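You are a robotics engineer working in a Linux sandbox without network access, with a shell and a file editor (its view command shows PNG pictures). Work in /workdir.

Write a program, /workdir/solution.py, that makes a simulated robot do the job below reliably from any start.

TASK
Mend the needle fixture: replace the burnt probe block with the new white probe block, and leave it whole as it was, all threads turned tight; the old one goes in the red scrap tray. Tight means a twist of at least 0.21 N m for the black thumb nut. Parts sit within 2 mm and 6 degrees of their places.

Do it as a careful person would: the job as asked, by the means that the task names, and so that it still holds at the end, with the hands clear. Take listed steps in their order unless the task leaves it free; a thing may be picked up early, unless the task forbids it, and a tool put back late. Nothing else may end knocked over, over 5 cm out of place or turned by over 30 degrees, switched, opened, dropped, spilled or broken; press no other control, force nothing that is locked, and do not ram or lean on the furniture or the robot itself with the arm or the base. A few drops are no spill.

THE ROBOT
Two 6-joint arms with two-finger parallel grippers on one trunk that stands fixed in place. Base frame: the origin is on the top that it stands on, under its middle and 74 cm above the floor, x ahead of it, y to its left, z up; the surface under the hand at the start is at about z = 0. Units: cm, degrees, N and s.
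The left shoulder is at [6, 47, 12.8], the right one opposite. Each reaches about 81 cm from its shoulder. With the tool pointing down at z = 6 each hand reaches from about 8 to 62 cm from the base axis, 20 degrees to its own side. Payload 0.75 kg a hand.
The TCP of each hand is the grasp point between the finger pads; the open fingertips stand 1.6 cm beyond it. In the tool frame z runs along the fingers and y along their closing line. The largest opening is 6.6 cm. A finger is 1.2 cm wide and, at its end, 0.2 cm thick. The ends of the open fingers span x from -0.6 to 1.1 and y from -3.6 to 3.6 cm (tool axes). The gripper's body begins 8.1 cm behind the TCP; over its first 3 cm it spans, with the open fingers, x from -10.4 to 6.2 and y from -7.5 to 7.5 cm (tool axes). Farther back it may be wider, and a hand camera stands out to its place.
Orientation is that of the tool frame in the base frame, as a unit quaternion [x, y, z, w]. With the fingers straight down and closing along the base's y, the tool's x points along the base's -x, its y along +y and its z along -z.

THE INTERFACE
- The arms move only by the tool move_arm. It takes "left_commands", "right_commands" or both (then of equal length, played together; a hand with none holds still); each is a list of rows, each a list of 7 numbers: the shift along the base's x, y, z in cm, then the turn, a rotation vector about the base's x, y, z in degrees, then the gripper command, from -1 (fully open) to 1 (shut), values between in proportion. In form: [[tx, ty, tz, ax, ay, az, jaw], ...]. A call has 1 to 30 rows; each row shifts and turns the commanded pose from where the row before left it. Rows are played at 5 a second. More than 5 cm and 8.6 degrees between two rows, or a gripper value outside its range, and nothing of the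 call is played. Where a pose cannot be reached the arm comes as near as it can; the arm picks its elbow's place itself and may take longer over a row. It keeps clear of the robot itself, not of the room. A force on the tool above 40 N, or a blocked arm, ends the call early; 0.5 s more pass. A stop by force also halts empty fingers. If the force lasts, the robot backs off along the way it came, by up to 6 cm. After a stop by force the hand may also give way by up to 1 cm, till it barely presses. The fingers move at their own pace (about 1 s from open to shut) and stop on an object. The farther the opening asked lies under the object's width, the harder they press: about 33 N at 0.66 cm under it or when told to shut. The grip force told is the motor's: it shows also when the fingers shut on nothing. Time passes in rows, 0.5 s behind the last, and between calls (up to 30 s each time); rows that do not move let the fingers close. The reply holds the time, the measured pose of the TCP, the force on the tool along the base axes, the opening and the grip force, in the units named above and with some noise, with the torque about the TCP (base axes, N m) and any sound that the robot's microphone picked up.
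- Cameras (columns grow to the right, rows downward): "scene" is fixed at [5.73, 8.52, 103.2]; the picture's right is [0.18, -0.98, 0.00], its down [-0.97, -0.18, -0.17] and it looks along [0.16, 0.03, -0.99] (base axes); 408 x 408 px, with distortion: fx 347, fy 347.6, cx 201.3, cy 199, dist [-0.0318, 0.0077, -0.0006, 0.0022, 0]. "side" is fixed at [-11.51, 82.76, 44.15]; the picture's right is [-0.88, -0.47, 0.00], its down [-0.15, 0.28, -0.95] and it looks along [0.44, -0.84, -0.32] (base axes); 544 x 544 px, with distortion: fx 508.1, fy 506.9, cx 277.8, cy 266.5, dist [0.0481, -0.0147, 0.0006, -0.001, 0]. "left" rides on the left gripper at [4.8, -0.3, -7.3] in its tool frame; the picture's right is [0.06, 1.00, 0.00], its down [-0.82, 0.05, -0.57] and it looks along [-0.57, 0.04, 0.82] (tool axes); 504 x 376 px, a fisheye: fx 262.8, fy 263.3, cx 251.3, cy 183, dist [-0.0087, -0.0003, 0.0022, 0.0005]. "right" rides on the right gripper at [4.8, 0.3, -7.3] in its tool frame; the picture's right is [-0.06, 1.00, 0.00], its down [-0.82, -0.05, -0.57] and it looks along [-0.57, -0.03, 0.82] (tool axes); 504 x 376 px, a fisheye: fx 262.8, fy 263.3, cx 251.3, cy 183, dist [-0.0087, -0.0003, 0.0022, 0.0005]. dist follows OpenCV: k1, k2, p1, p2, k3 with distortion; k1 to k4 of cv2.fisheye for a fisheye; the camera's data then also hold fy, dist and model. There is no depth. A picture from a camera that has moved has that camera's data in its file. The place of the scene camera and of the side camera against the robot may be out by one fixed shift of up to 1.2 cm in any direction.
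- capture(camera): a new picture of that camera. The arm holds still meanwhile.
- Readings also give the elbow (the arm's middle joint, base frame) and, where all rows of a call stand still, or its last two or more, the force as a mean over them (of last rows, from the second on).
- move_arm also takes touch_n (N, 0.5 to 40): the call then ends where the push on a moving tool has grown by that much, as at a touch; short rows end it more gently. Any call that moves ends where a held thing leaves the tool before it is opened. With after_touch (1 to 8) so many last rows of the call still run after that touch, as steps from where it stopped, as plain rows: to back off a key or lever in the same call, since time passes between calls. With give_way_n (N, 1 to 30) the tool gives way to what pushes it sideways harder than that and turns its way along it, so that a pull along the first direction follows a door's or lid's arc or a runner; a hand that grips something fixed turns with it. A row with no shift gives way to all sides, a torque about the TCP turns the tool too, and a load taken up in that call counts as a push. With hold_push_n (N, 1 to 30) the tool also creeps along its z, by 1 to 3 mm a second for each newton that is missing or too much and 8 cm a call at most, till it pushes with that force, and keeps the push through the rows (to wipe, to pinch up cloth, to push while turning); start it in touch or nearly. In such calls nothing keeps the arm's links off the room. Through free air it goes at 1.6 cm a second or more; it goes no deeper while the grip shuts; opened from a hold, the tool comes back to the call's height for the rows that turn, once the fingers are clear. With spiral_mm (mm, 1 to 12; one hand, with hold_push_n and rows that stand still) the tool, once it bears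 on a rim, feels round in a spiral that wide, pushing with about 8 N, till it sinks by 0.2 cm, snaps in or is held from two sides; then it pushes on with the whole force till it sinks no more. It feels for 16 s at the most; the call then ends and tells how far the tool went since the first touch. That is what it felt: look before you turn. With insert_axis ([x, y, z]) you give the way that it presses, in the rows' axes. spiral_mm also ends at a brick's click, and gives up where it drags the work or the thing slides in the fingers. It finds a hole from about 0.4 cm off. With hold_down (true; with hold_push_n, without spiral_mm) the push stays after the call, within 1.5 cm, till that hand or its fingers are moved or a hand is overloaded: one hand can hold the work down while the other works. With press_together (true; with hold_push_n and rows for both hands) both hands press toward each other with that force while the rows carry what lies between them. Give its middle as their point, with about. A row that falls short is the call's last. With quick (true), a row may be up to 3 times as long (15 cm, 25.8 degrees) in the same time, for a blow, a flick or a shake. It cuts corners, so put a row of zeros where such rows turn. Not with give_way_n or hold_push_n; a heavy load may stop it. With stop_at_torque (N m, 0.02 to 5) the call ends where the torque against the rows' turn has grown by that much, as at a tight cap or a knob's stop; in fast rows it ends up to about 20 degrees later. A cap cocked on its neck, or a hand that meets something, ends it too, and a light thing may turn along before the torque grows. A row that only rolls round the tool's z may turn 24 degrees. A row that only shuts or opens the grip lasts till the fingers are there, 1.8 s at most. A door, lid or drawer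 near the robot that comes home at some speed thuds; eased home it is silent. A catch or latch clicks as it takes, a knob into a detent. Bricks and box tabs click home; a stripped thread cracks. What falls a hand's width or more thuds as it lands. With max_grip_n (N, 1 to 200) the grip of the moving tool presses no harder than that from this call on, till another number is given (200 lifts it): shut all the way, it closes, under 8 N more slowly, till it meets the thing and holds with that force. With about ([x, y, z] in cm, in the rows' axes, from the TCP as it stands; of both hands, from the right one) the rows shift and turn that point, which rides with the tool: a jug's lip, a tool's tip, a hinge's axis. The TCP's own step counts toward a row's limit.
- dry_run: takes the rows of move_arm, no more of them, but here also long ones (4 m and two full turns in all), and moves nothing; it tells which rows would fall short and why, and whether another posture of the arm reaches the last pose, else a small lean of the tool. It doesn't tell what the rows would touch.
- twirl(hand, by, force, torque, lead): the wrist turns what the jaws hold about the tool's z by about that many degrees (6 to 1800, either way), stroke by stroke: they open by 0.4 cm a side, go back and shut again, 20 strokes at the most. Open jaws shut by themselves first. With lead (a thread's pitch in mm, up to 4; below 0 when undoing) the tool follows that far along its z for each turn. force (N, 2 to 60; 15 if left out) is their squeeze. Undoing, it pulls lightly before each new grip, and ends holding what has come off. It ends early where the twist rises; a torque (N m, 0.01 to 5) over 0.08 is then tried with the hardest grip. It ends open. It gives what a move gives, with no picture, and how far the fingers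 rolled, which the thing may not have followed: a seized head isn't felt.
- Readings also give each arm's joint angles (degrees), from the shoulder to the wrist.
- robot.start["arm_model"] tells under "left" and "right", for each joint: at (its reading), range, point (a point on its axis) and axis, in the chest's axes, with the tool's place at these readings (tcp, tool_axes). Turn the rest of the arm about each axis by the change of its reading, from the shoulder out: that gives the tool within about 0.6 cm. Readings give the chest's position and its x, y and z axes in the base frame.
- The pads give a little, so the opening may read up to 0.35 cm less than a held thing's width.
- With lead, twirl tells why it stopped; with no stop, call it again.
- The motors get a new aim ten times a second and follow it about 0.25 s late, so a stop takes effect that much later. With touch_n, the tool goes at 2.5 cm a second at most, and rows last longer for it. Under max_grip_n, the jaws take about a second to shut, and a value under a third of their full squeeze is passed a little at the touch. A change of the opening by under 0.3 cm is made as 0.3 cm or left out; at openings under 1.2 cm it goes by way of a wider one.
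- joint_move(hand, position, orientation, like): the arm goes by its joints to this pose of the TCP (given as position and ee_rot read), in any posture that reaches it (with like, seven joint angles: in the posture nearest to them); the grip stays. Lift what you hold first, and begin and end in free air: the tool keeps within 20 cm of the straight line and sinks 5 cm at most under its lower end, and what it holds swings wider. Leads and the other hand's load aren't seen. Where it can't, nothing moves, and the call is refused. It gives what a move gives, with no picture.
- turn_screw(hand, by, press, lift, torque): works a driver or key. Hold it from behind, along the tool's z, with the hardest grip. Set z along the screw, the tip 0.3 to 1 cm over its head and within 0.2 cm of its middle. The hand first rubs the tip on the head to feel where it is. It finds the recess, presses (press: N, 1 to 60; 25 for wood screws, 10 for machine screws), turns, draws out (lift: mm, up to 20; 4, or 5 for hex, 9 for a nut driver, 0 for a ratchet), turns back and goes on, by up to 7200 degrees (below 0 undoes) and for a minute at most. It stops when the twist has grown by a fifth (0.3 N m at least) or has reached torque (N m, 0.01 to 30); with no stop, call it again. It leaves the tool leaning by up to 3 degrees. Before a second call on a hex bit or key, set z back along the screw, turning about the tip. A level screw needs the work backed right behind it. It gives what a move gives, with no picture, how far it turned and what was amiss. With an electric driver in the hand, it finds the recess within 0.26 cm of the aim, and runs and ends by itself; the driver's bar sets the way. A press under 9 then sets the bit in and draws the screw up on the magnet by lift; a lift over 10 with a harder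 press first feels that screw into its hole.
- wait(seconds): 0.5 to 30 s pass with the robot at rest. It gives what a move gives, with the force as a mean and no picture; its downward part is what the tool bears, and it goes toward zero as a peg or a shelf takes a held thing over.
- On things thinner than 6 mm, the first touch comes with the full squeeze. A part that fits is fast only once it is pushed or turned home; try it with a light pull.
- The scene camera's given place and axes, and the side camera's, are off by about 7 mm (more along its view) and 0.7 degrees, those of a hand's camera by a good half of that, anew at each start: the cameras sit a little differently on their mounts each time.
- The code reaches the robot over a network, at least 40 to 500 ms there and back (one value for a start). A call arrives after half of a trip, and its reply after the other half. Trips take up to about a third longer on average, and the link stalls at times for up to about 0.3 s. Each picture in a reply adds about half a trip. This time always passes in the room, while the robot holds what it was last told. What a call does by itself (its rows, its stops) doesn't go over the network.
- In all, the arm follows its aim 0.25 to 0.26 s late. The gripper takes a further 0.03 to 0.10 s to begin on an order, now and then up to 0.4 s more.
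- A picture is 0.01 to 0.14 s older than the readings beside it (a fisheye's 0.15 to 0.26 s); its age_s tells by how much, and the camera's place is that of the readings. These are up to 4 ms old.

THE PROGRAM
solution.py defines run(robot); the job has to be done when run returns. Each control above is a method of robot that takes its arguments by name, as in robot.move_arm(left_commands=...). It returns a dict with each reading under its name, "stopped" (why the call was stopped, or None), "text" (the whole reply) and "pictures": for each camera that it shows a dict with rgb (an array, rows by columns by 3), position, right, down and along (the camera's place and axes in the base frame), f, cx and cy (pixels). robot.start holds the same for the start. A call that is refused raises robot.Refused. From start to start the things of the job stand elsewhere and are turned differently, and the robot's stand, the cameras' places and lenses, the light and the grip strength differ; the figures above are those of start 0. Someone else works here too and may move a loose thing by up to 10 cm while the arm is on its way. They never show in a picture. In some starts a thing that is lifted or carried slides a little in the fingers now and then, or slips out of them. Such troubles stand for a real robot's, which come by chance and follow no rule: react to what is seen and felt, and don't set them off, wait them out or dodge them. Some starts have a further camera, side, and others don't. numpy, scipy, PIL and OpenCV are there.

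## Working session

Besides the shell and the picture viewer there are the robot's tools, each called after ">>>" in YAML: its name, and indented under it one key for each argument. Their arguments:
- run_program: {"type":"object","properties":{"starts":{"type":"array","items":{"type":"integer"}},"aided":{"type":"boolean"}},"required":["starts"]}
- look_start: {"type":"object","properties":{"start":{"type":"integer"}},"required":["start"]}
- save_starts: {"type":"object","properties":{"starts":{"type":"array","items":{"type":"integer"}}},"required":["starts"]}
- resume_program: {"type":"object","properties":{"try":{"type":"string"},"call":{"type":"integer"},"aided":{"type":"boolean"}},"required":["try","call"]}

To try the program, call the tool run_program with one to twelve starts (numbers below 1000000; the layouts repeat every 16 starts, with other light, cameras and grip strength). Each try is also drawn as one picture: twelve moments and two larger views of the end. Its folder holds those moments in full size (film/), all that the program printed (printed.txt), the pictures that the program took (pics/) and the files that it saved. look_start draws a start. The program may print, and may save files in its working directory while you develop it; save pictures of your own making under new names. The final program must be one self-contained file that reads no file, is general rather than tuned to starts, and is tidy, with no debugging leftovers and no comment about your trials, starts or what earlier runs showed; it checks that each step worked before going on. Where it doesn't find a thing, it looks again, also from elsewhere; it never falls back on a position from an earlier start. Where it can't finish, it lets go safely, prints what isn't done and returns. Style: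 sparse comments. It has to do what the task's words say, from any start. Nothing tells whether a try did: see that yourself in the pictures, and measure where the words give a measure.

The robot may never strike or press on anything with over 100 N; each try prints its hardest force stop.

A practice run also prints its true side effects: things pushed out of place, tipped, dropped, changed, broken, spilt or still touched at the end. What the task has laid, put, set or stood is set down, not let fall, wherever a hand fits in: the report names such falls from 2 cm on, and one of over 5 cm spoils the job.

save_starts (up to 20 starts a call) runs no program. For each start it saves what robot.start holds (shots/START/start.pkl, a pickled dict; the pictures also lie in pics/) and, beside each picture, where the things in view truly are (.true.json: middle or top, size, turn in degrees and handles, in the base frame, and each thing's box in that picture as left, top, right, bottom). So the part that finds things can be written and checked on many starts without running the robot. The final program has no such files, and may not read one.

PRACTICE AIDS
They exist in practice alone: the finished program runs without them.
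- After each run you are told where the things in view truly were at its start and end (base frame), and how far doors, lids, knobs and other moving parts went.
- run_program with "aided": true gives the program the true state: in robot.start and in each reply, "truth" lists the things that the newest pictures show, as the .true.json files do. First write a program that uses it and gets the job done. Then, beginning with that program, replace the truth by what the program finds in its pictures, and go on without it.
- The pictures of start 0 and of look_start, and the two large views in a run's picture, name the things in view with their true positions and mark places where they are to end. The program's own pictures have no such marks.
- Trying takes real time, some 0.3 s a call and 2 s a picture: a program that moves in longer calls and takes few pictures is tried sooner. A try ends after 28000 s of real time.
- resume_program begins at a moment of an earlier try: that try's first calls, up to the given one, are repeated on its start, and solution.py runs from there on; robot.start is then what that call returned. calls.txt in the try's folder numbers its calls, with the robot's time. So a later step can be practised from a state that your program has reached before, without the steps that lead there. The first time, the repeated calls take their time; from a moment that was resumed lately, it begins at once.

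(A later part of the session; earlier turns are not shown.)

```bash
cd /workdir/dev; cat parts.py find.py
```

```text
FINGER = np.array([[0.598, -0.007, 1.662], [-0.305, -0.006, 1.614], [-0.162, 0.011, 1.510],
                   [-2.433, 0.643, -4.751], [0.879, 0.247, 1.585], [1.778, 2.191, -2.902]])
STUD_X, STUD_TOP = 8.8, 7.0
BASE_TOP, POCKET_FLOOR = 3.0, 1.8
PLATE_HEIGHT, BLOCK_HEIGHT, NUT_HEIGHT, NUT_RADIUS, BORE = 2.6, 2.7, 1.5, 1.46, 0.425
NUT_SEAT = BASE_TOP + PLATE_HEIGHT


def finger_shape(width):
    s = Shape()
    for k in (-1, 1):
        W = (FINGER + [0, width / 2, 0]) * [1, k, 1]
        s.line(W[0], W[1], k * Y, np.zeros(3), DARK, pitch=0.08, trim=0.12)
        s.line(W[2], W[3], k * Y, np.zeros(3), DARK, pitch=0.15)
        s.line(W[4], W[5], -X, np.zeros(3), DARK, pitch=0.12)
    return s


def finger_mask(view, T, width):
    mask = np.zeros(view.rgb.shape[:2], np.uint8)
    outline = np.vstack([FINGER[[0, 1, 3]], [[-3.3, 0.9, -7], [-1, 8, -7], [2.5, 9, -5], [2.3, 2.4, -3.4]], FINGER[[5, 4]]])
    for k in (-1, 1):
        pts = (outline + [0, width / 2, 0]) * [1, k, 1]
        P = np.vstack([np.linspace(a, b, 12) for a, b in zip(pts, np.roll(pts, -1, 0))])
        cv2.fillPoly(mask, [np.round(view.project(apply(T, P))).astype(np.int32)], 1)
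    return cv2.dilate(mask, np.ones((7, 7), np.uint8))


def add_plate(s, z, bores=(-1, 1)):
    top, under = z + PLATE_HEIGHT, z + 1.7
    s.frame(0, 0, top, 10, 2.7, GREEN, crease=ANY)
    s.uprights(0, 0, z, top, 10, 2.7, GREEN)
    for x in (-5, 0, 5):
        s.frame(x, 0, top, 1.54, 0.99, LIGHT, hole=True)
    for k in bores:
        s.ring(k * STUD_X, 0, top, BORE, DARK, count=16)
    for k in (-1, 1):
        s.line([k * 10, -2.7, z], [k * 10, 2.7, z], Z, k * X, GREEN)
        s.line([-7.6, k * 2.7, under], [7.6, k * 2.7, under], Z, k * Y, GREEN)
        for j in (-1, 1):
            s.line([j * 7.6, k * 2.7, z], [j * 10, k * 2.7, z], Z, k * Y, GREEN)
        s.box(k * STUD_X, 0, z, top, 1.2, 2.7)
    s.box(0, 0, under, top, 10, 2.7)
    return s


def nut_shape():
    s = Shape()
    s.ring(0, 0, NUT_HEIGHT, NUT_RADIUS, DARK, -1, count=48)
    s.ring(0, 0, 0.54, NUT_RADIUS, DARK, 1, count=48)
    s.ring(0, 0, NUT_HEIGHT, BORE, DARK, count=20)
    s.box(0, 0, 0.55, NUT_HEIGHT, 1.0, 1.0)
    return s


def block_shape():
    s = Shape()
    s.frame(0, 0, BLOCK_HEIGHT, 1.8, 1.3, ANY, crease=ANY, pitch=0.15)
    s.uprights(0, 0, 0, BLOCK_HEIGHT, 1.8, 1.3, ANY, pitch=0.2)
    s.belt(0, 0, 0, 1.8, 1.3, Z, ANY, pitch=0.15)
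    s.box(0, 0, 0, BLOCK_HEIGHT, 1.8, 1.3)
    s.box(0, 0, BLOCK_HEIGHT, 4.1, 1.4, 0.75)
    return s


def fixture_shape(plate):
    s = Shape()
    s.frame(0, 0, BASE_TOP, 11, 5.2, ANY)
    s.belt(0, 0, POCKET_FLOOR, 11, 5.2, -Z, BLUE, 0.1)
    s.belt(0, 0, 0, 11, 5.2, Z, BLUE, 0.1, weight=0.3)
    s.frame(0, -4.18, BASE_TOP, 4.57, 0.53, YELLOW)
    s.box(0, 0, 0, BASE_TOP, 11, 5.2)
    for k in (-1, 1):
        for j in (-1, 1):
            s.ring(k * 9.98, j * 4.29, 3.28, 0.12, DARK, count=8)
        if plate:
            s.box(k * STUD_X, 0, NUT_SEAT + 0.3, 8.1, 1.4, 1.4)
        else:
            s.frame(k * 5, 0, 4.49, 1.8, 1.3, YELLOW if k > 0 else BLUE, crease=ANY)
            s.box(k * 5, 0, BASE_TOP, 4.49, 1.8, 1.3)
            s.box(k * 5, 0, 4.5, 5.9, 1.3, 0.75)
            s.box(k * STUD_X, 0, BASE_TOP, STUD_TOP, 0.3, 0.3)
    if plate:
        return add_plate(s, BASE_TOP, ())
    s.box(0, 0, BASE_TOP, 4.5, 1.8, 1.3)
    s.box(0, 0, 4.5, 5.9, 1.3, 0.75)
    return s
CELL = 0.25


def chart(view, eye, centre, half, z, mask=None):
    """The plane at height z seen from above: log colour against the table's, where it is in sight, and the points."""
    steps = np.arange(-half, half + CELL / 2, CELL)
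    P = np.stack(np.meshgrid(centre[0] + steps, centre[1] + steps, [z], indexing='xy'), -1)[:, :, 0]
    Q = apply(inv(eye), P)
    uv = view.project(Q)
    seen = view.inside(uv, 1) & (Q[..., 2] > 1)
    log = np.log(view.soft + 12)
    grey = (np.ptp(log, axis=2) < 0.4) & (log[..., 1] > 4.2)
    if mask is not None:
        seen &= view.sample(uv, mask) == 0
    return view.sample(uv, log) - np.median(log[grey] if grey.any() else log[0], axis=0), seen, P


def ramp(x, low, high):
    return np.clip((x - low) / (high - low), 0, 1)


def green(c):
    return ramp(np.minimum(c[..., 1] - c[..., 0], c[..., 1] - c[..., 2]), 0.03, 0.1)


def red(c):
    return ramp(c[..., 0] - c[..., 1], 0.5, 0.9)


def yellow(c):
    return ramp(c[..., :2].min(-1) - c[..., 2], 0.4, 0.9)


def blue(c):
    return ramp(c[..., 2] - c[..., 0], 0.4, 0.9)


def cream(c):
    return ramp(c[..., :2].min(-1) - c[..., 2], 0.03, 0.2) * ramp(c[..., 1], -0.7, -0.4) * (1 - red(c))


def brown(c):
    return ramp(-c[..., 1], 0.2, 0.6) * (1 - red(c))


def black(c):
    return ramp(-c.max(-1), 0.2, 0.7)


def unlike_table(c):
    return np.maximum(ramp(np.abs(c.mean(-1) + 0.08), 0.25, 0.6), ramp(np.ptp(c, axis=-1), 0.1, 0.25))


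def stencil(boxes, yaw, reach):
    """Mean over the first box, less the ones that follow; a box is x, y and its half sizes."""
    steps = np.arange(-round(reach / CELL), round(reach / CELL) + 1) * CELL
    P = np.stack(np.meshgrid(steps, steps), -1) @ rot([0, 0, yaw])[:2, :2]
    inside = [np.all(np.abs(P - b[:2]) <= b[2:], -1) for b in np.array(boxes, float)]
    k = (inside[0] & ~np.any(inside[1:], 0)).astype(np.float32)
    return k / k.sum()


def search(view, eye, pattern, centre, radius, mask=None, keep=3):
    """Likely poses of a thing on the table, best first, each with its score."""
    height, reach, yaws, terms = pattern
    c, seen, P = chart(view, eye, centre, radius + reach, height, mask)
    maps = [np.where(seen, tint(c), 0.2).astype(np.float32) for gain, tint, _ in terms]
    scores = np.array([sum(gain * cv2.filter2D(m, -1, stencil(boxes, yaw, reach)) for m, (gain, _, boxes) in zip(maps, terms))
                       for yaw in yaws])
    best = scores.max(0).astype(np.float32)
    best[np.linalg.norm(P[..., :2] - centre[:2], axis=-1) > radius] = -1
    tops = np.argwhere((best == cv2.dilate(best, np.ones((15, 15)))) & (best > 0.25))
    tops = sorted(map(tuple, tops), key=lambda i: -best[i])[:keep]
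    return [(flat(*P[i][:2], 0, yaws[scores[(slice(None),) + i].argmax()]), best[i]) for i in tops]


class BareTable:
    """Where a picture shows the bare table top."""

    def __init__(self, view, eye):
        c, seen, P = chart(view, eye, (25, 0), 50, 0)
        c = cv2.GaussianBlur(c, (0, 0), 1.5)
        slope = np.hypot(*(np.abs(np.gradient(c, CELL, axis=a)).max(-1) for a in (0, 1)))
        plain = seen & (slope < 0.13) & (np.abs(c.mean(-1) + 0.15) < 0.4) & (np.ptp(c, axis=-1) < 0.15)
        plain = cv2.morphologyEx(plain.astype(np.uint8), cv2.MORPH_OPEN, cv2.getStructuringElement(cv2.MORPH_ELLIPSE, (11, 11)))
        labels = cv2.connectedComponents(plain)[1]
        self.bare = (labels > 0) & (np.bincount(labels.ravel())[labels] * CELL ** 2 > 300)
        self.corner = P[0, 0, :2]

    def at(self, points):
        i = np.clip(np.round((points[..., :2] - self.corner) / CELL).astype(int), 0, len(self.bare) - 1)
        return self.bare[i[..., 1], i[..., 0]]

    def block(self, p, radius):
        rows, columns = np.indices(self.bare.shape) * CELL
        self.bare &= np.hypot(self.corner[0] + columns - p[0], self.corner[1] + rows - p[1]) > radius

    def around(self, p, radius):
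        a = turns(360, 10)
        return self.at(p[:2] + radius * np.c_[np.cos(a), np.sin(a)]).mean()


def turns(span, step):
    return np.radians(np.arange(0, span, step))


WINDOWS = [(x, 0, 1.6, 1.1) for x in (-5, 0, 5)]
PLATE_TERMS = [(1, green, [(0, 0, 10, 2.7)] + WINDOWS), (-0.5, green, [(0, 0, 12, 4.7), (0, 0, 10.3, 3)])]
SHUT_PATTERN = 5.3, 13, turns(360, 4), PLATE_TERMS + [(0.5, yellow, [(0, -4.8, 5, 2)])]
OPEN_PATTERN = 4.0, 9, turns(360, 6), [(0.5, blue, [(-5, 0, 1.8, 1.3)]), (0.5, yellow, [(5, 0, 1.8, 1.3)]),
                                       (0.8, yellow, [(0, -4.2, 4.6, 1.2)])]
PLATE_PATTERN = 2.6, 13, turns(180, 4), PLATE_TERMS
TRAY_PATTERN = 2.4, 10.5, turns(180, 6), [(1, red, [(0, 0, 6.5, 5)]), (-0.5, red, [(0, 0, 8, 6.5), (0, 0, 6.5, 5)])]
AROUND = [(0, 0, 4.5, 4.5), (0, 0, 3, 3)]
WHITE_PATTERN = 2.7, 5, [0], [(1, cream, [(0, 0, 1.3, 1.3)]), (-1, cream, AROUND), (-0.4, unlike_table, AROUND)]
BURNT_PATTERN = 2.4, 5, [0], [(1, brown, [(0, 0, 1.4, 1.4)]), (-0.7, unlike_table, AROUND)]
NUT_PATTERN = 1.4, 4, [0], [(1, black, [(0, 0, 1.1, 1.1)]), (-0.7, unlike_table, [(0, 0, 3, 3), (0, 0, 2, 2)])]
```

```bash
cd /workdir/dev; cat arm.py
```

```text
# how far each joint's command has to lead before friction lets it move
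SLACK = np.radians([0.1, 1.0, 0.25, 0.15, 0.2, 0.2])
FINE = np.radians([0.05, 0.15, 0.15, 0.2, 0.2, 0.25])
OPENING = 6.6
ROLL = 160


class Snag(Exception):
    """A step went wrong and may be tried again."""


def read_pose(reply, hand):
    return pose_of(Rot.from_quat(reply[hand + '_ee_rot']).as_matrix(), reply[hand + '_position'])


class Sight:
    """A hand camera's picture with its place and the fingers masked."""

    def __init__(self, arm):
        self.view = View(arm.link.capture(camera=arm.hand)['pictures'][arm.hand])
        self.mask = finger_mask(self.view, inv(arm.mount), arm.width)
        self.arm = arm

    @property
    def eye(self):
        return self.arm.pose @ self.arm.mount


class Arm:
    """One arm: keeps track of its commanded pose and of how far its readings lie from the truth."""

    def __init__(self, link, hand):
        self.link, self.hand = link, hand
        self.chain = Chain(link.start, hand)
        self.shoulder = self.chain.point[0, :2]
        self.side, self.sense = np.sign(self.shoulder[1]), np.sign(self.chain.axis[5, 2])
        self.bias, self.cov, self.anchor = np.zeros(6), None, None
        read = read_pose(link.start, hand)
        plumb = downward(read[:3, 3], 0)
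        self.aim = self.chain.solve(pose_of(rot(0.7 * gap(plumb, read)[3:]) @ plumb[:3, :3], read[:3, 3]), self.joints)
        self.lead, self.way = self.aim - self.joints, np.zeros(6)
        self.jaw = -1.0
        self.mount = self.given_mount = inv(read) @ View(link.start['pictures'][hand]).given
        self.held = self.in_hand = None

    @property
    def joints(self):
        seed = np.radians(self.link.last[self.hand + '_joint angles'])[self.chain.keep]
        return self.chain.solve(read_pose(self.link.last, self.hand), seed)

    @property
    def pose(self):
        return self.chain.forward(self.joints + self.bias)

    @property
    def width(self):
        return self.link.last[self.hand + '_width']

    @property
    def force(self):
        return np.array(self.link.last[self.hand + '_contact_force'])

    @property
    def twist(self):
        return self.link.last[self.hand + '_ft_torque'][2]

    def distance(self, p):
        return np.linalg.norm(p[..., :2] - self.shoulder, axis=-1)

    def bearing(self, p):
        return np.arctan2(p[..., 1] - self.shoulder[1], p[..., 0] - self.shoulder[0])

    def roll(self, T):
        return wrap(heading(T) - self.bearing(T[:3, 3]))

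    def facing(self, p, roll=0):
        return downward(p, self.bearing(np.asarray(p)) + np.radians(roll))

    @staticmethod
    def span(z):
        """How far from the shoulder the hand works well, pointing down at this height."""
        return np.sqrt(59.5 ** 2 - (z + 7.65) ** 2)

    def reaches(self, p):
        return (self.distance(p) < self.span(p[..., 2])) & (self.distance(p) > 19) & (np.abs(self.bearing(p)) < 1.75)

    def within_reach(self, T):
        T, d = T.copy(), self.distance(T[:3, 3])
        T[:2, 3] = self.shoulder + (T[:2, 3] - self.shoulder) * np.clip(d, 18, self.span(T[2, 3]) + 0.5) / d
        return T

    def send(self, rows, **options):
        """Plays rows of shift, turn and jaw; tells whether a touch or twist that was asked for ended them."""
        rows = [[float(x) for x in row] for row in rows]
        for i in range(0, len(rows), 30):
            stopped = self.link.move_arm(**{self.hand + '_commands': rows[i:i + 30]}, **options)['stopped']
            if stopped and 'the measured one' in stopped:
                self.aim, self.way = self.joints, np.zeros(6)
                raise Snag(stopped)
            if stopped:
                return True
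        return False

    def line(self, goal, step):
        """Poses from here to the goal, turning the way round that the wrist allows."""
        here = self.pose
        now = self.sense * (self.joints[5] + self.bias[5])
        spin = np.clip(self.roll(goal), -2.95, 2.95) - now + self.bearing(goal[:3, 3]) - self.bearing(here[:3, 3])
        spin += np.clip(wrap(heading(goal) - heading(here) - spin), -0.15, 0.15)
        tilt = rotvec(goal[:3, :3] @ (rot([0, 0, wrap(heading(goal) - heading(here))]) @ here[:3, :3]).T)
        shift = goal[:3, 3] - here[:3, 3]
        n = max(2, int(np.ceil(max(np.linalg.norm(shift) / step, np.degrees(abs(spin) + np.linalg.norm(tilt)) / 7.5))))
        return [pose_of(rot(tilt * s) @ rot([0, 0, spin * s]) @ here[:3, :3], here[:3, 3] + shift * s)
                for s in np.arange(1, n + 1) / n]

    def follow(self, path, free=True):
        q, aim, way, rows = self.joints, self.aim, self.way, []
        for k, T in enumerate(path):
            ahead = self.chain.solve(self.within_reach(T), q + self.bias) - self.bias
            way = np.where(np.abs(ahead - q) * len(path) > FINE, np.sign(ahead - q), way)
            q = ahead
            new = q + self.lead + (way if k else (way + self.way) / 2) * SLACK
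            new = np.clip(new, *(self.chain.range.T + [[0.03], [-0.03]]))
            d = gap(self.chain.forward(new), self.chain.forward(aim))
            d[3:] = np.degrees(d[3:])
            m = int(max(np.linalg.norm(d[:3]) / 4.9, np.linalg.norm(d[3:]) / 8.5)) + 1
            rows += [[*(d / m), self.jaw]] * m
            aim = new
        self.send(rows + [[0] * 6 + [self.jaw]])
        self.aim, self.way = aim, way
        if free:
            self.lead = self.lead + 0.6 * (aim - self.joints - way * SLACK - self.lead)

    def move(self, goal, step=2.5, free=True):
        self.follow(self.line(goal, step), free)

    def settle(self, goal, off=0.08, rise=0.2, turn=0.8, tries=5):
        for _ in range(tries):
            e = gap(goal, self.pose)
            if np.hypot(*e[:2]) < off and abs(e[2]) < rise and np.degrees(np.linalg.norm(e[3:])) < turn:
                break
            self.move(goal, 1.2)

    def shift_aim(self, d):
        T = self.chain.forward(self.aim)
        T[:3, 3] += d
        self.aim = self.chain.solve(T, self.aim)

    def shift(self, d, rows=2):
        self.send([[*(np.array(d) / rows), 0, 0, 0, self.jaw]] * rows)
        self.shift_aim(d)

    def lower(self, depth, touch, step=0.3):
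        n = min(30, int(np.ceil(depth / step)))
        touched = self.send([[0, 0, -depth / n, 0, 0, 0, self.jaw]] * n, touch_n=touch)
        reached = read_pose(self.link.last, self.hand)[2, 3] - self.chain.forward(self.aim)[2, 3]
        self.shift_aim([0, 0, reached if touched else -depth])
        return touched

    def set_jaw(self, width):
        self.jaw = float(np.clip(1 - 2 * width / OPENING, -1, 1))
        return [0] * 6 + [self.jaw]

    def grip(self, width, **options):
        self.send([self.set_jaw(width)] * 2, **options)

    def stroke(self, to, width=None, step=23, **options):
        """Sets the fingers, then turns the last joint alone to an angle, anticlockwise from above."""
        angle = to * self.sense - np.degrees(self.aim[5])
        n = max(1, int(np.ceil(abs(angle) / step)))
        rows = [] if width is None else [self.set_jaw(width)]
        rows += [[0, 0, 0, *(self.chain.jacobian(self.aim)[1][3:, 5] * angle / n), self.jaw]] * n
        stopped = self.send(rows, **options)
        self.aim[5] = self.joints[5] if stopped else self.aim[5] + np.radians(angle)
        return stopped

    def calibrate(self, view):
        """Finds the camera's true place on the hand from the fingers' edges."""
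        T0, shape = inv(self.given_mount), finger_shape(self.width)
        sigma = np.r_[[0.35] * 3, [np.radians(0.25)] * 3]
        starts = [s for dz in (-0.5, 0, 0.5) for s in best_shifts(view, shape, T0 @ flat(0, 0, dz, 0), reach=24, keep=1)]
        f = max((fit(view, shape, T0, sigma, pivot=self.given_mount[:3, 3], start=s) for s in starts), key=lambda f: f.count)
        self.mount = inv(f.pose)
        return f

    def learn(self, seen, still):
        """Kalman update of the joint offsets from a sight of the fixture, which stands level on the table."""
        q = self.joints
        T, J = self.chain.jacobian(q + self.bias)
        fixture = T @ self.mount @ seen
        if self.cov is None:
            self.cov = np.diag(np.square(np.r_[np.zeros(6), 1.5, 1.5, np.radians(2)]))
            self.cov[:6, :6] = np.linalg.inv(np.diag(np.radians([1.5, 1.2, 1.5, 3, 3, 4]) ** -2.0) + J[:3].T @ J[:3] / 0.6 ** 2)
            self.anchor = np.array([*fixture[:2, 3], yaw_of(fixture)])
        elif not still:
            self.cov[6:, 6:] += np.diag(np.square([3, 3, 0.2]))
            self.anchor = np.array([*fixture[:2, 3], yaw_of(fixture)])
        measured = flat(*self.anchor[:2], 0, self.anchor[2]) @ inv(seen) @ inv(self.mount)
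        lever = T[:3, 3] - [*self.anchor[:2], 0]
        H = np.c_[J, -np.r_[X, 0, 0, 0], -np.r_[Y, 0, 0, 0], -np.r_[np.cross(Z, lever), Z]]
        noise = np.diag(np.square(np.r_[[0.12] * 3, np.radians([0.3] * 3)]))
        K = self.cov @ H.T @ np.linalg.inv(H @ self.cov @ H.T + noise)
        e = gap(measured, T)
        self.cov = self.cov - K @ H @ self.cov
        self.bias, self.anchor = self.bias + (K @ e)[:6], self.anchor + (K @ e)[6:]
        return e
```

```bash
cd /workdir/dev; sed -n 1,330p job.py
```

```text
PITCH, TRAVEL = 0.125, 0.75
TIGHT = 0.33
MAST_BERTH = 16


class Stuck(Exception):
    """The job can't be finished."""


class Part:
    """A loose part. It is 'seated' in the fixture, 'held', on the 'table', 'lost' or 'scrapped'."""

    def __init__(self, name, shape, pattern, seat, size, hold, width, state):
        self.name, self.shape, self.pattern, self.seat = name, shape, pattern, seat
        self.size, self.hold, self.width, self.state = np.array(size), hold, width, state
        self.round = size[0] == size[1]
        self.gape = min(OPENING, width + 1.5)
        self.pose, self.turn = None, 0.0

    def outline(self):
        n = int(self.size[0]) + 1
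        return np.array([[x, y, 0] for x in np.linspace(-1, 1, n) * self.size[0] for y in (-self.size[1], self.size[1])])


def hand_points(width):
    """Points on the outside of the fingers and the gripper's body, in the tool frame."""
    w = width / 2
    side = np.array([[0.9, w + 0.3, 1.6], [-0.5, w + 0.3, 1.6], [1.3, w + 1.2, -0.6], [-1.1, w + 1.2, -0.6], [1.8, w + 2.3, -2.5],
                     [-1.8, w + 2.3, -2.5], [2.4, w + 4.2, -4], [-2.4, w + 4.2, -4]]
                    + [[x, 7.5, -8.1] for x in (-10.4, -6, -2, 2, 6.2)] + [[x, y, -8.1] for x in (-10.4, 7.5) for y in (0, 3.7)])
    return np.vstack([side, side * [1, -1, 1]])


def outside(P, box):
    """How far points lie beside and above an upright box."""
    pose, half_x, half_y, height = box
    Q = apply(inv(pose), P)
    return np.linalg.norm(np.maximum(np.abs(Q[..., :2]) - [half_x, half_y], 0), axis=-1), P[..., 2] - height


def room(P, boxes):
    """Least distance between the boxes and each set of points."""
    gaps = (outside(P, box) for box in boxes)
    return np.min([np.hypot(beside, np.maximum(above, 0)).min(-1) for beside, above in gaps], axis=0)


def placed(points, spots, yaw):
    return spots[:, None] + points @ rot([0, 0, yaw]).T


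class Job:
    def __init__(self, link):
        self.link = link
        self.arms = [Arm(link, hand) for hand in ('left', 'right')]
        self.arm = None
        pocket = flat(0, 0, POCKET_FLOOR, 0)
        self.nuts = [Part('thumb nut', nut_shape(), NUT_PATTERN, flat(end * STUD_X, 0, NUT_SEAT, 0), (1.5, 1.5, 1.6), 2.1, 2.87, 'seated')
                     for end in (-1, 1)]
        self.plate = Part('guide plate', add_plate(Shape(), 0), PLATE_PATTERN, flat(0, 0, BASE_TOP, 0), (10, 2.7, 2.6), 3.3, 5.35, 'seated')
        self.old = Part('burnt block', block_shape(), BURNT_PATTERN, pocket, (1.8, 1.3, 4.1), 3.3, 2.5, 'seated')
        self.new = Part('white block', block_shape(), WHITE_PATTERN, pocket, (1.8, 1.3, 4.1), 3.3, 2.5, 'lost')
        self.parts = self.nuts + [self.plate, self.old, self.new]
        self.shapes = {shut: fixture_shape(shut) for shut in (True, False)}
        self.fixture = self.tray = self.table = None
        self.scene_shift = np.zeros(3)
        self.undisturbed = set()

    # Moving about

    def obstacles(self, but=None):
        boxes = [(np.eye(4), 4.5, 4.5, 9), (np.eye(4), 2.5, 2.5, 100)]
        if self.fixture is not None:
            boxes += [(level(self.fixture), 11, 5.2, 3.3), (level(self.fixture), 10.3, 2.7, 8)]
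        if self.tray is not None and but != 'tray':
            boxes.append((self.tray, 6.5, 5, 4.5 if self.old.state == 'scrapped' else 2.8))
        return boxes + [(level(p.pose), *p.size) for p in self.parts if p.state == 'table' and p is not but]

    def clear_height(self, T):
        """The least height at which the hand and its load pass over everything at this place."""
        arm = self.arm
        points = hand_points(arm.width)
        if arm.held:
            points = np.vstack([points, apply(arm.in_hand, arm.held.outline())])
        P = apply(T, points)
        rises = [1.8 - P[:, 2].min()]
        for box in self.obstacles()[2:]:
            beside, above = outside(P, box)
            rises += list(1.0 - above[beside < 2])
        return T[2, 3] + max(rises)

    def travel(self, goal):
        """Goes to a pose over the things on the table and round the camera mast."""
        arm = self.arm
        goal, here = arm.within_reach(goal), arm.pose

        def outward(T):
            T = T.copy()
            T[:2, 3] *= max(1, MAST_BERTH / np.linalg.norm(T[:2, 3]))
            return T

        path = [here] + arm.line(goal, 2.5)
        if np.linalg.norm(gap(goal, here) * [1, 1, 0, 0, 0, 15]) > 5:
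            path = [here] + [outward(T) for T in path] + [goal]
        need = np.array([max(T[2, 3], self.clear_height(T)) for T in path])
        xy = np.array([T[:2, 3] for T in path])
        heights = (need - 1.5 * np.linalg.norm(xy[:, None] - xy, axis=2)).max(1)
        path = [here] + [raised(T, z - T[2, 3]) for T, z in zip(path, heights)] + [goal]
        fine = []
        for A, B in zip(path, path[1:]):
            d = gap(B, A)
            n = int(np.ceil(np.linalg.norm(d * [1, 1, 1.5, 19, 19, 19]) / 3.6 - 0.02))
            fine += [pose_of(B[:3, :3], B[:3, 3] - d[:3] * k / n) for k in range(n - 1, -1, -1)]
        if fine:
            arm.follow(fine)

    def park(self):
        self.travel(self.arm.facing([28, self.arm.side * 43, 17]))
        self.arm = None

    def use(self, arm):
        if self.arm not in (None, arm):
            self.park()
        self.arm = arm
        return arm

    def nearest(self, T):
        return min(self.arms, key=lambda arm: arm.distance(T[:3, 3]))

    # Looking

    def scene(self):
        view = View(self.link.capture(camera='scene')['pictures']['scene'])
        return view, flat(*self.scene_shift, 0) @ view.given

    def scene_search(self, view, eye, part):
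        found = search(view, eye, part.pattern, np.array([22, 0]), 42, keep=8)
        bare = BareTable(view, eye)
        found = [(T, score + 0.5 * bare.around(T[:3, 3], 4.5)) for T, score in found
                 if not self.taken(T, part) and (part is self.plate or bare.around(T[:3, 3], 4.5) > 0.3)]
        return [T for T, _ in sorted(found, key=lambda f: -f[1])]

    def taken(self, T, part):
        """Whether something else is known to stand at this place."""
        return any(outside(T[:3, 3], box)[0] == 0 for box in self.obstacles(part))

    def survey(self):
        for arm in self.arms:
            f = arm.calibrate(View(self.link.start['pictures'][arm.hand]))
            note('calibrate', f.count, f.share)
            self.use(arm)
        self.park()
        view, eye = self.scene()
        fixtures, trays = (search(view, eye, pattern, np.array([25, 0]), 40) for pattern in (SHUT_PATTERN, TRAY_PATTERN))
        if not fixtures or not trays:
            raise Snag('the fixture or the tray is not in sight')
        self.fixture, self.tray = fixtures[0][0], trays[0][0]
        from_above = self.fixture
        for arm in sorted(self.arms, key=lambda arm: -arm.distance(self.fixture[:3, 3])):
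            self.use(arm)
            self.study_fixture()
        self.scene_shift = np.r_[self.fixture[:2, 3] - from_above[:2, 3], 0]
        move = flat(*self.scene_shift, 0)
        self.tray, self.table = move @ self.tray, BareTable(view, move @ eye)
        for T in self.scene_search(view, move @ eye, self.new)[:1]:
            self.new.pose, self.new.state = T, 'table'
        note('survey', self.fixture, self.tray, self.new.pose, self.scene_shift)

    def study_fixture(self):
        """Looks at the fixture from a few places, which also shows how the arm's readings are off."""
        arm, seen = self.arm, 0
        for back, z, roll in ((3, 16, 0), (10, 12, 25), (6, 19, -30), (0, 14, 70)):
            p = self.fixture[:3, 3]
            way = arm.bearing(p)
            self.travel(arm.facing([p[0] - back * np.cos(way), p[1] - back * np.sin(way), z], roll))
            seen += self.see_fixture(Sight(arm))
            if seen == 2:
                return
        if not seen:
            self.refind_fixture()

    def refind_fixture(self):
        arm = self.arm
        self.park()
        found = search(*self.scene(), SHUT_PATTERN if self.plate.state == 'seated' else OPEN_PATTERN, self.fixture[:2, 3], 20)
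        if found:
            self.fixture = found[0][0]
        self.use(arm)
        raise Snag('the fixture was not where it was expected')

    def occluders(self, sight):
        arm = sight.arm
        return [(arm.held.shape, inv(arm.mount) @ arm.in_hand)] if arm.held else []

    def see_fixture(self, sight):
        arm, shut = sight.arm, self.plate.state == 'seated'
        known = arm.cov is not None
        sigma = [0.7, 0.7, 0.4, 0.02, 0.02, 0.05] if known else [2, 2, 2, 0.08, 0.08, 0.1]

        def guesses():
            if known:
                yield self.fixture
            for T, _ in search(sight.view, sight.eye, SHUT_PATTERN if shut else OPEN_PATTERN, self.fixture[:2, 3], 13, sight.mask, 2):
                yield T

        for guess in guesses():
            f = locate(sight.view, self.shapes[shut], inv(sight.eye) @ guess, sigma, sight.mask, self.occluders(sight), 16 if known else 30)
            if f.share > 0.65 and f.count > 60:
                moved = np.abs(gap(sight.eye @ f.pose, self.fixture)[[0, 1, 5]] * [1, 1, 20]).max() > 2
                e = arm.learn(f.pose, arm.hand in self.undisturbed and not moved)
                self.undisturbed.add(arm.hand)
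                self.fixture = sight.eye @ f.pose
                note('see', f.count, f.share, dg(e), self.fixture, f.spread[:3])
                return True
            note('SEE FAILED', f.count, f.share)
        return False

    def look_at_fixture(self):
        sight = Sight(self.arm)
        if self.arm.held:
            self.see_held(sight)
        if not self.see_fixture(sight):
            raise Snag('the fixture is not in sight')
        return sight

    def see_held(self, sight):
        """Measures how the load sits in the fingers."""
        arm, part = sight.arm, sight.arm.held
        if abs(arm.width - part.width) > 0.45:
            raise Snag(f'the {part.name} is not in the fingers')
        guess = inv(arm.mount) @ arm.in_hand
        sigma = [0.4, 0.4, 0.4, 0.03, 0.03, 0.01] if part.round else [0.4, 0.15, 0.4, 0.01, 0.06, 0.01]
        f = locate(sight.view, part.shape, guess, sigma, sight.mask, reach=16, pivot=(0, 0, part.hold - 1))
        note('held', f.count, f.share, dg(gap(inv(arm.mount @ f.pose), downward([0, 0, part.hold], part.turn))))
        if f.share < 0.6:
            raise Snag(f'the {part.name} has shifted in the fingers')
        arm.in_hand = arm.mount @ f.pose

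    def see_seated(self, sight, part, rises):
        """How far above its seat a part sits on the fixture, or None where it isn't seen there."""
        seat = inv(sight.eye) @ self.fixture @ part.seat
        others = [(self.shapes[False], inv(sight.eye) @ self.fixture)] if part in (self.old, self.new) else []
        fits = [fit(sight.view, part.shape, seat, [0.06, 0.06, 1.5, 0.01, 0.01, 0.01], sight.mask, reaches=(5, 3, 2, 2),
                    start=seat @ flat(0, 0, z, 0)) for z in rises]
        f = max(fits, key=lambda f: f.count * f.share)
        note('seated', f.count, f.share, (inv(seat) @ f.pose)[:3, 3])
        return (inv(seat) @ f.pose)[2, 3] if f.share > 0.6 and f.count > 20 else None

    def see_loose(self, sight, part):
        """Looks for a part on the table round where it was last known, and updates its pose."""
        view, eye = sight.view, sight.eye
        found = search(view, eye, part.pattern, part.pose[:2, 3], 14, sight.mask, 4)
        found.sort(key=lambda c: 0.01 * np.linalg.norm(c[0][:2, 3] - part.pose[:2, 3]) - c[1])
        for T, score in found:
            if self.taken(T, part):
                continue
            if part is self.plate:
                yaws = [yaw_of(part.pose) + wrap(2 * (yaw_of(T) - yaw_of(part.pose))) / 2]
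            else:
                yaws = [0] if part.round else yaw_of(part.pose) + turns(180, 22.5)
            sigma = [1.5, 1.5, 0.4, 0.025, 0.025, 0.01 if part.round else 0.3]
            fits = []
            for yaw in yaws:
                fits.append(locate(view, part.shape, inv(eye) @ flat(*T[:2, 3], 0, yaw), sigma, sight.mask, reach=16))
                if fits[-1].share > 0.9:
                    break
            f = max(fits, key=lambda f: f.share * f.count)
            note('loose', part.name, score, f.count, f.share, eye @ f.pose)
            if f.share > 0.7 and f.count > 30:
                P = eye @ f.pose
                part.pose, part.state = flat(*P[:3, 3], yaw_of(P)), 'table'
                return True
        return False

    def find(self, part):
        """Looks for a part from ever farther away."""
        arm = self.arm
        if part.pose is not None:
            p = part.pose[:2, 3]
            for z, roll in ((15, 0), (18, 120), (18, -120)):
                self.travel(arm.facing([*p, z], roll))
                if self.see_loose(Sight(arm), part):
                    return
        self.park()
        part.state = 'lost'
        for T in self.scene_search(*self.scene(), part)[:3]:
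            part.pose = T
            arm = self.use(self.nearest(T))
            self.travel(arm.facing([*T[:2, 3], 14]))
            if self.see_loose(Sight(arm), part):
                return
        raise Snag(f'the {part.name} is not to be seen')

    def see_tray(self):
        sight = Sight(self.arm)
        self.see_held(sight)
        found = search(sight.view, sight.eye, TRAY_PATTERN, self.tray[:2, 3], 13, sight.mask, 1)
        note('tray', *(found[0] if found else ()))
        if found:
            self.tray = found[0][0]
        return bool(found)

    # Taking up and setting down

    def free_spot(self, part, arms):
        """A pose on the bare table for the part, where these arms have room to grip it."""
        here = self.arm.pose @ self.arm.in_hand
        spots = np.array([[x, y, 0] for x in np.arange(4, 40, 1.0) for y in np.arange(-38, 38, 1.0)])
        spots = spots[np.all([arm.reaches(spots + 12 * Z) & (arm.distance(spots) > 24) for arm in arms], 0)]
        boxes, best = self.obstacles(), (np.inf, None)
        cost = 0.1 * np.linalg.norm(spots[:, :2] - here[:2, 3], axis=1) + np.maximum(spots[:, 0] - self.fixture[0, 3] + 3, 0)
        cost += np.maximum(MAST_BERTH - np.linalg.norm(spots, axis=1), 0)
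        if len(arms) == 1:
            cost += 10 * np.all([arm.distance(spots) < 60 for arm in self.arms], 0)
        hand = apply(downward([0, 0, part.hold], part.turn), hand_points(part.gape + 0.6))
        for turn in np.radians(np.arange(-90, 91, 15)):
            yaw = yaw_of(here) + turn
            foot = placed(part.outline(), spots, yaw)
            wide = placed(part.outline() * (1 + 2.5 / part.size) * [1, 1, 0], spots, yaw)
            space = np.minimum(room(foot, boxes), room(placed(hand, spots, yaw), boxes) + 0.5)
            roll = np.abs(wrap(yaw + part.turn - self.arm.bearing(spots)))
            total = cost + abs(turn) + 3 * np.maximum(4.5 - space, 0) ** 2 + 25 * (1 - self.table.at(wide).mean(1))
            total[(space < 1) | (roll > 2.4)] = np.inf
            if total.min() < best[0]:
                best = total.min(), flat(*spots[total.argmin()], yaw)
        if best[1] is None:
            raise Stuck(f'there is no room on the table for the {part.name}')
        note('spot', part.name, best[0], best[1])
        return best[1]

    def grasp(self, arm, part):
```

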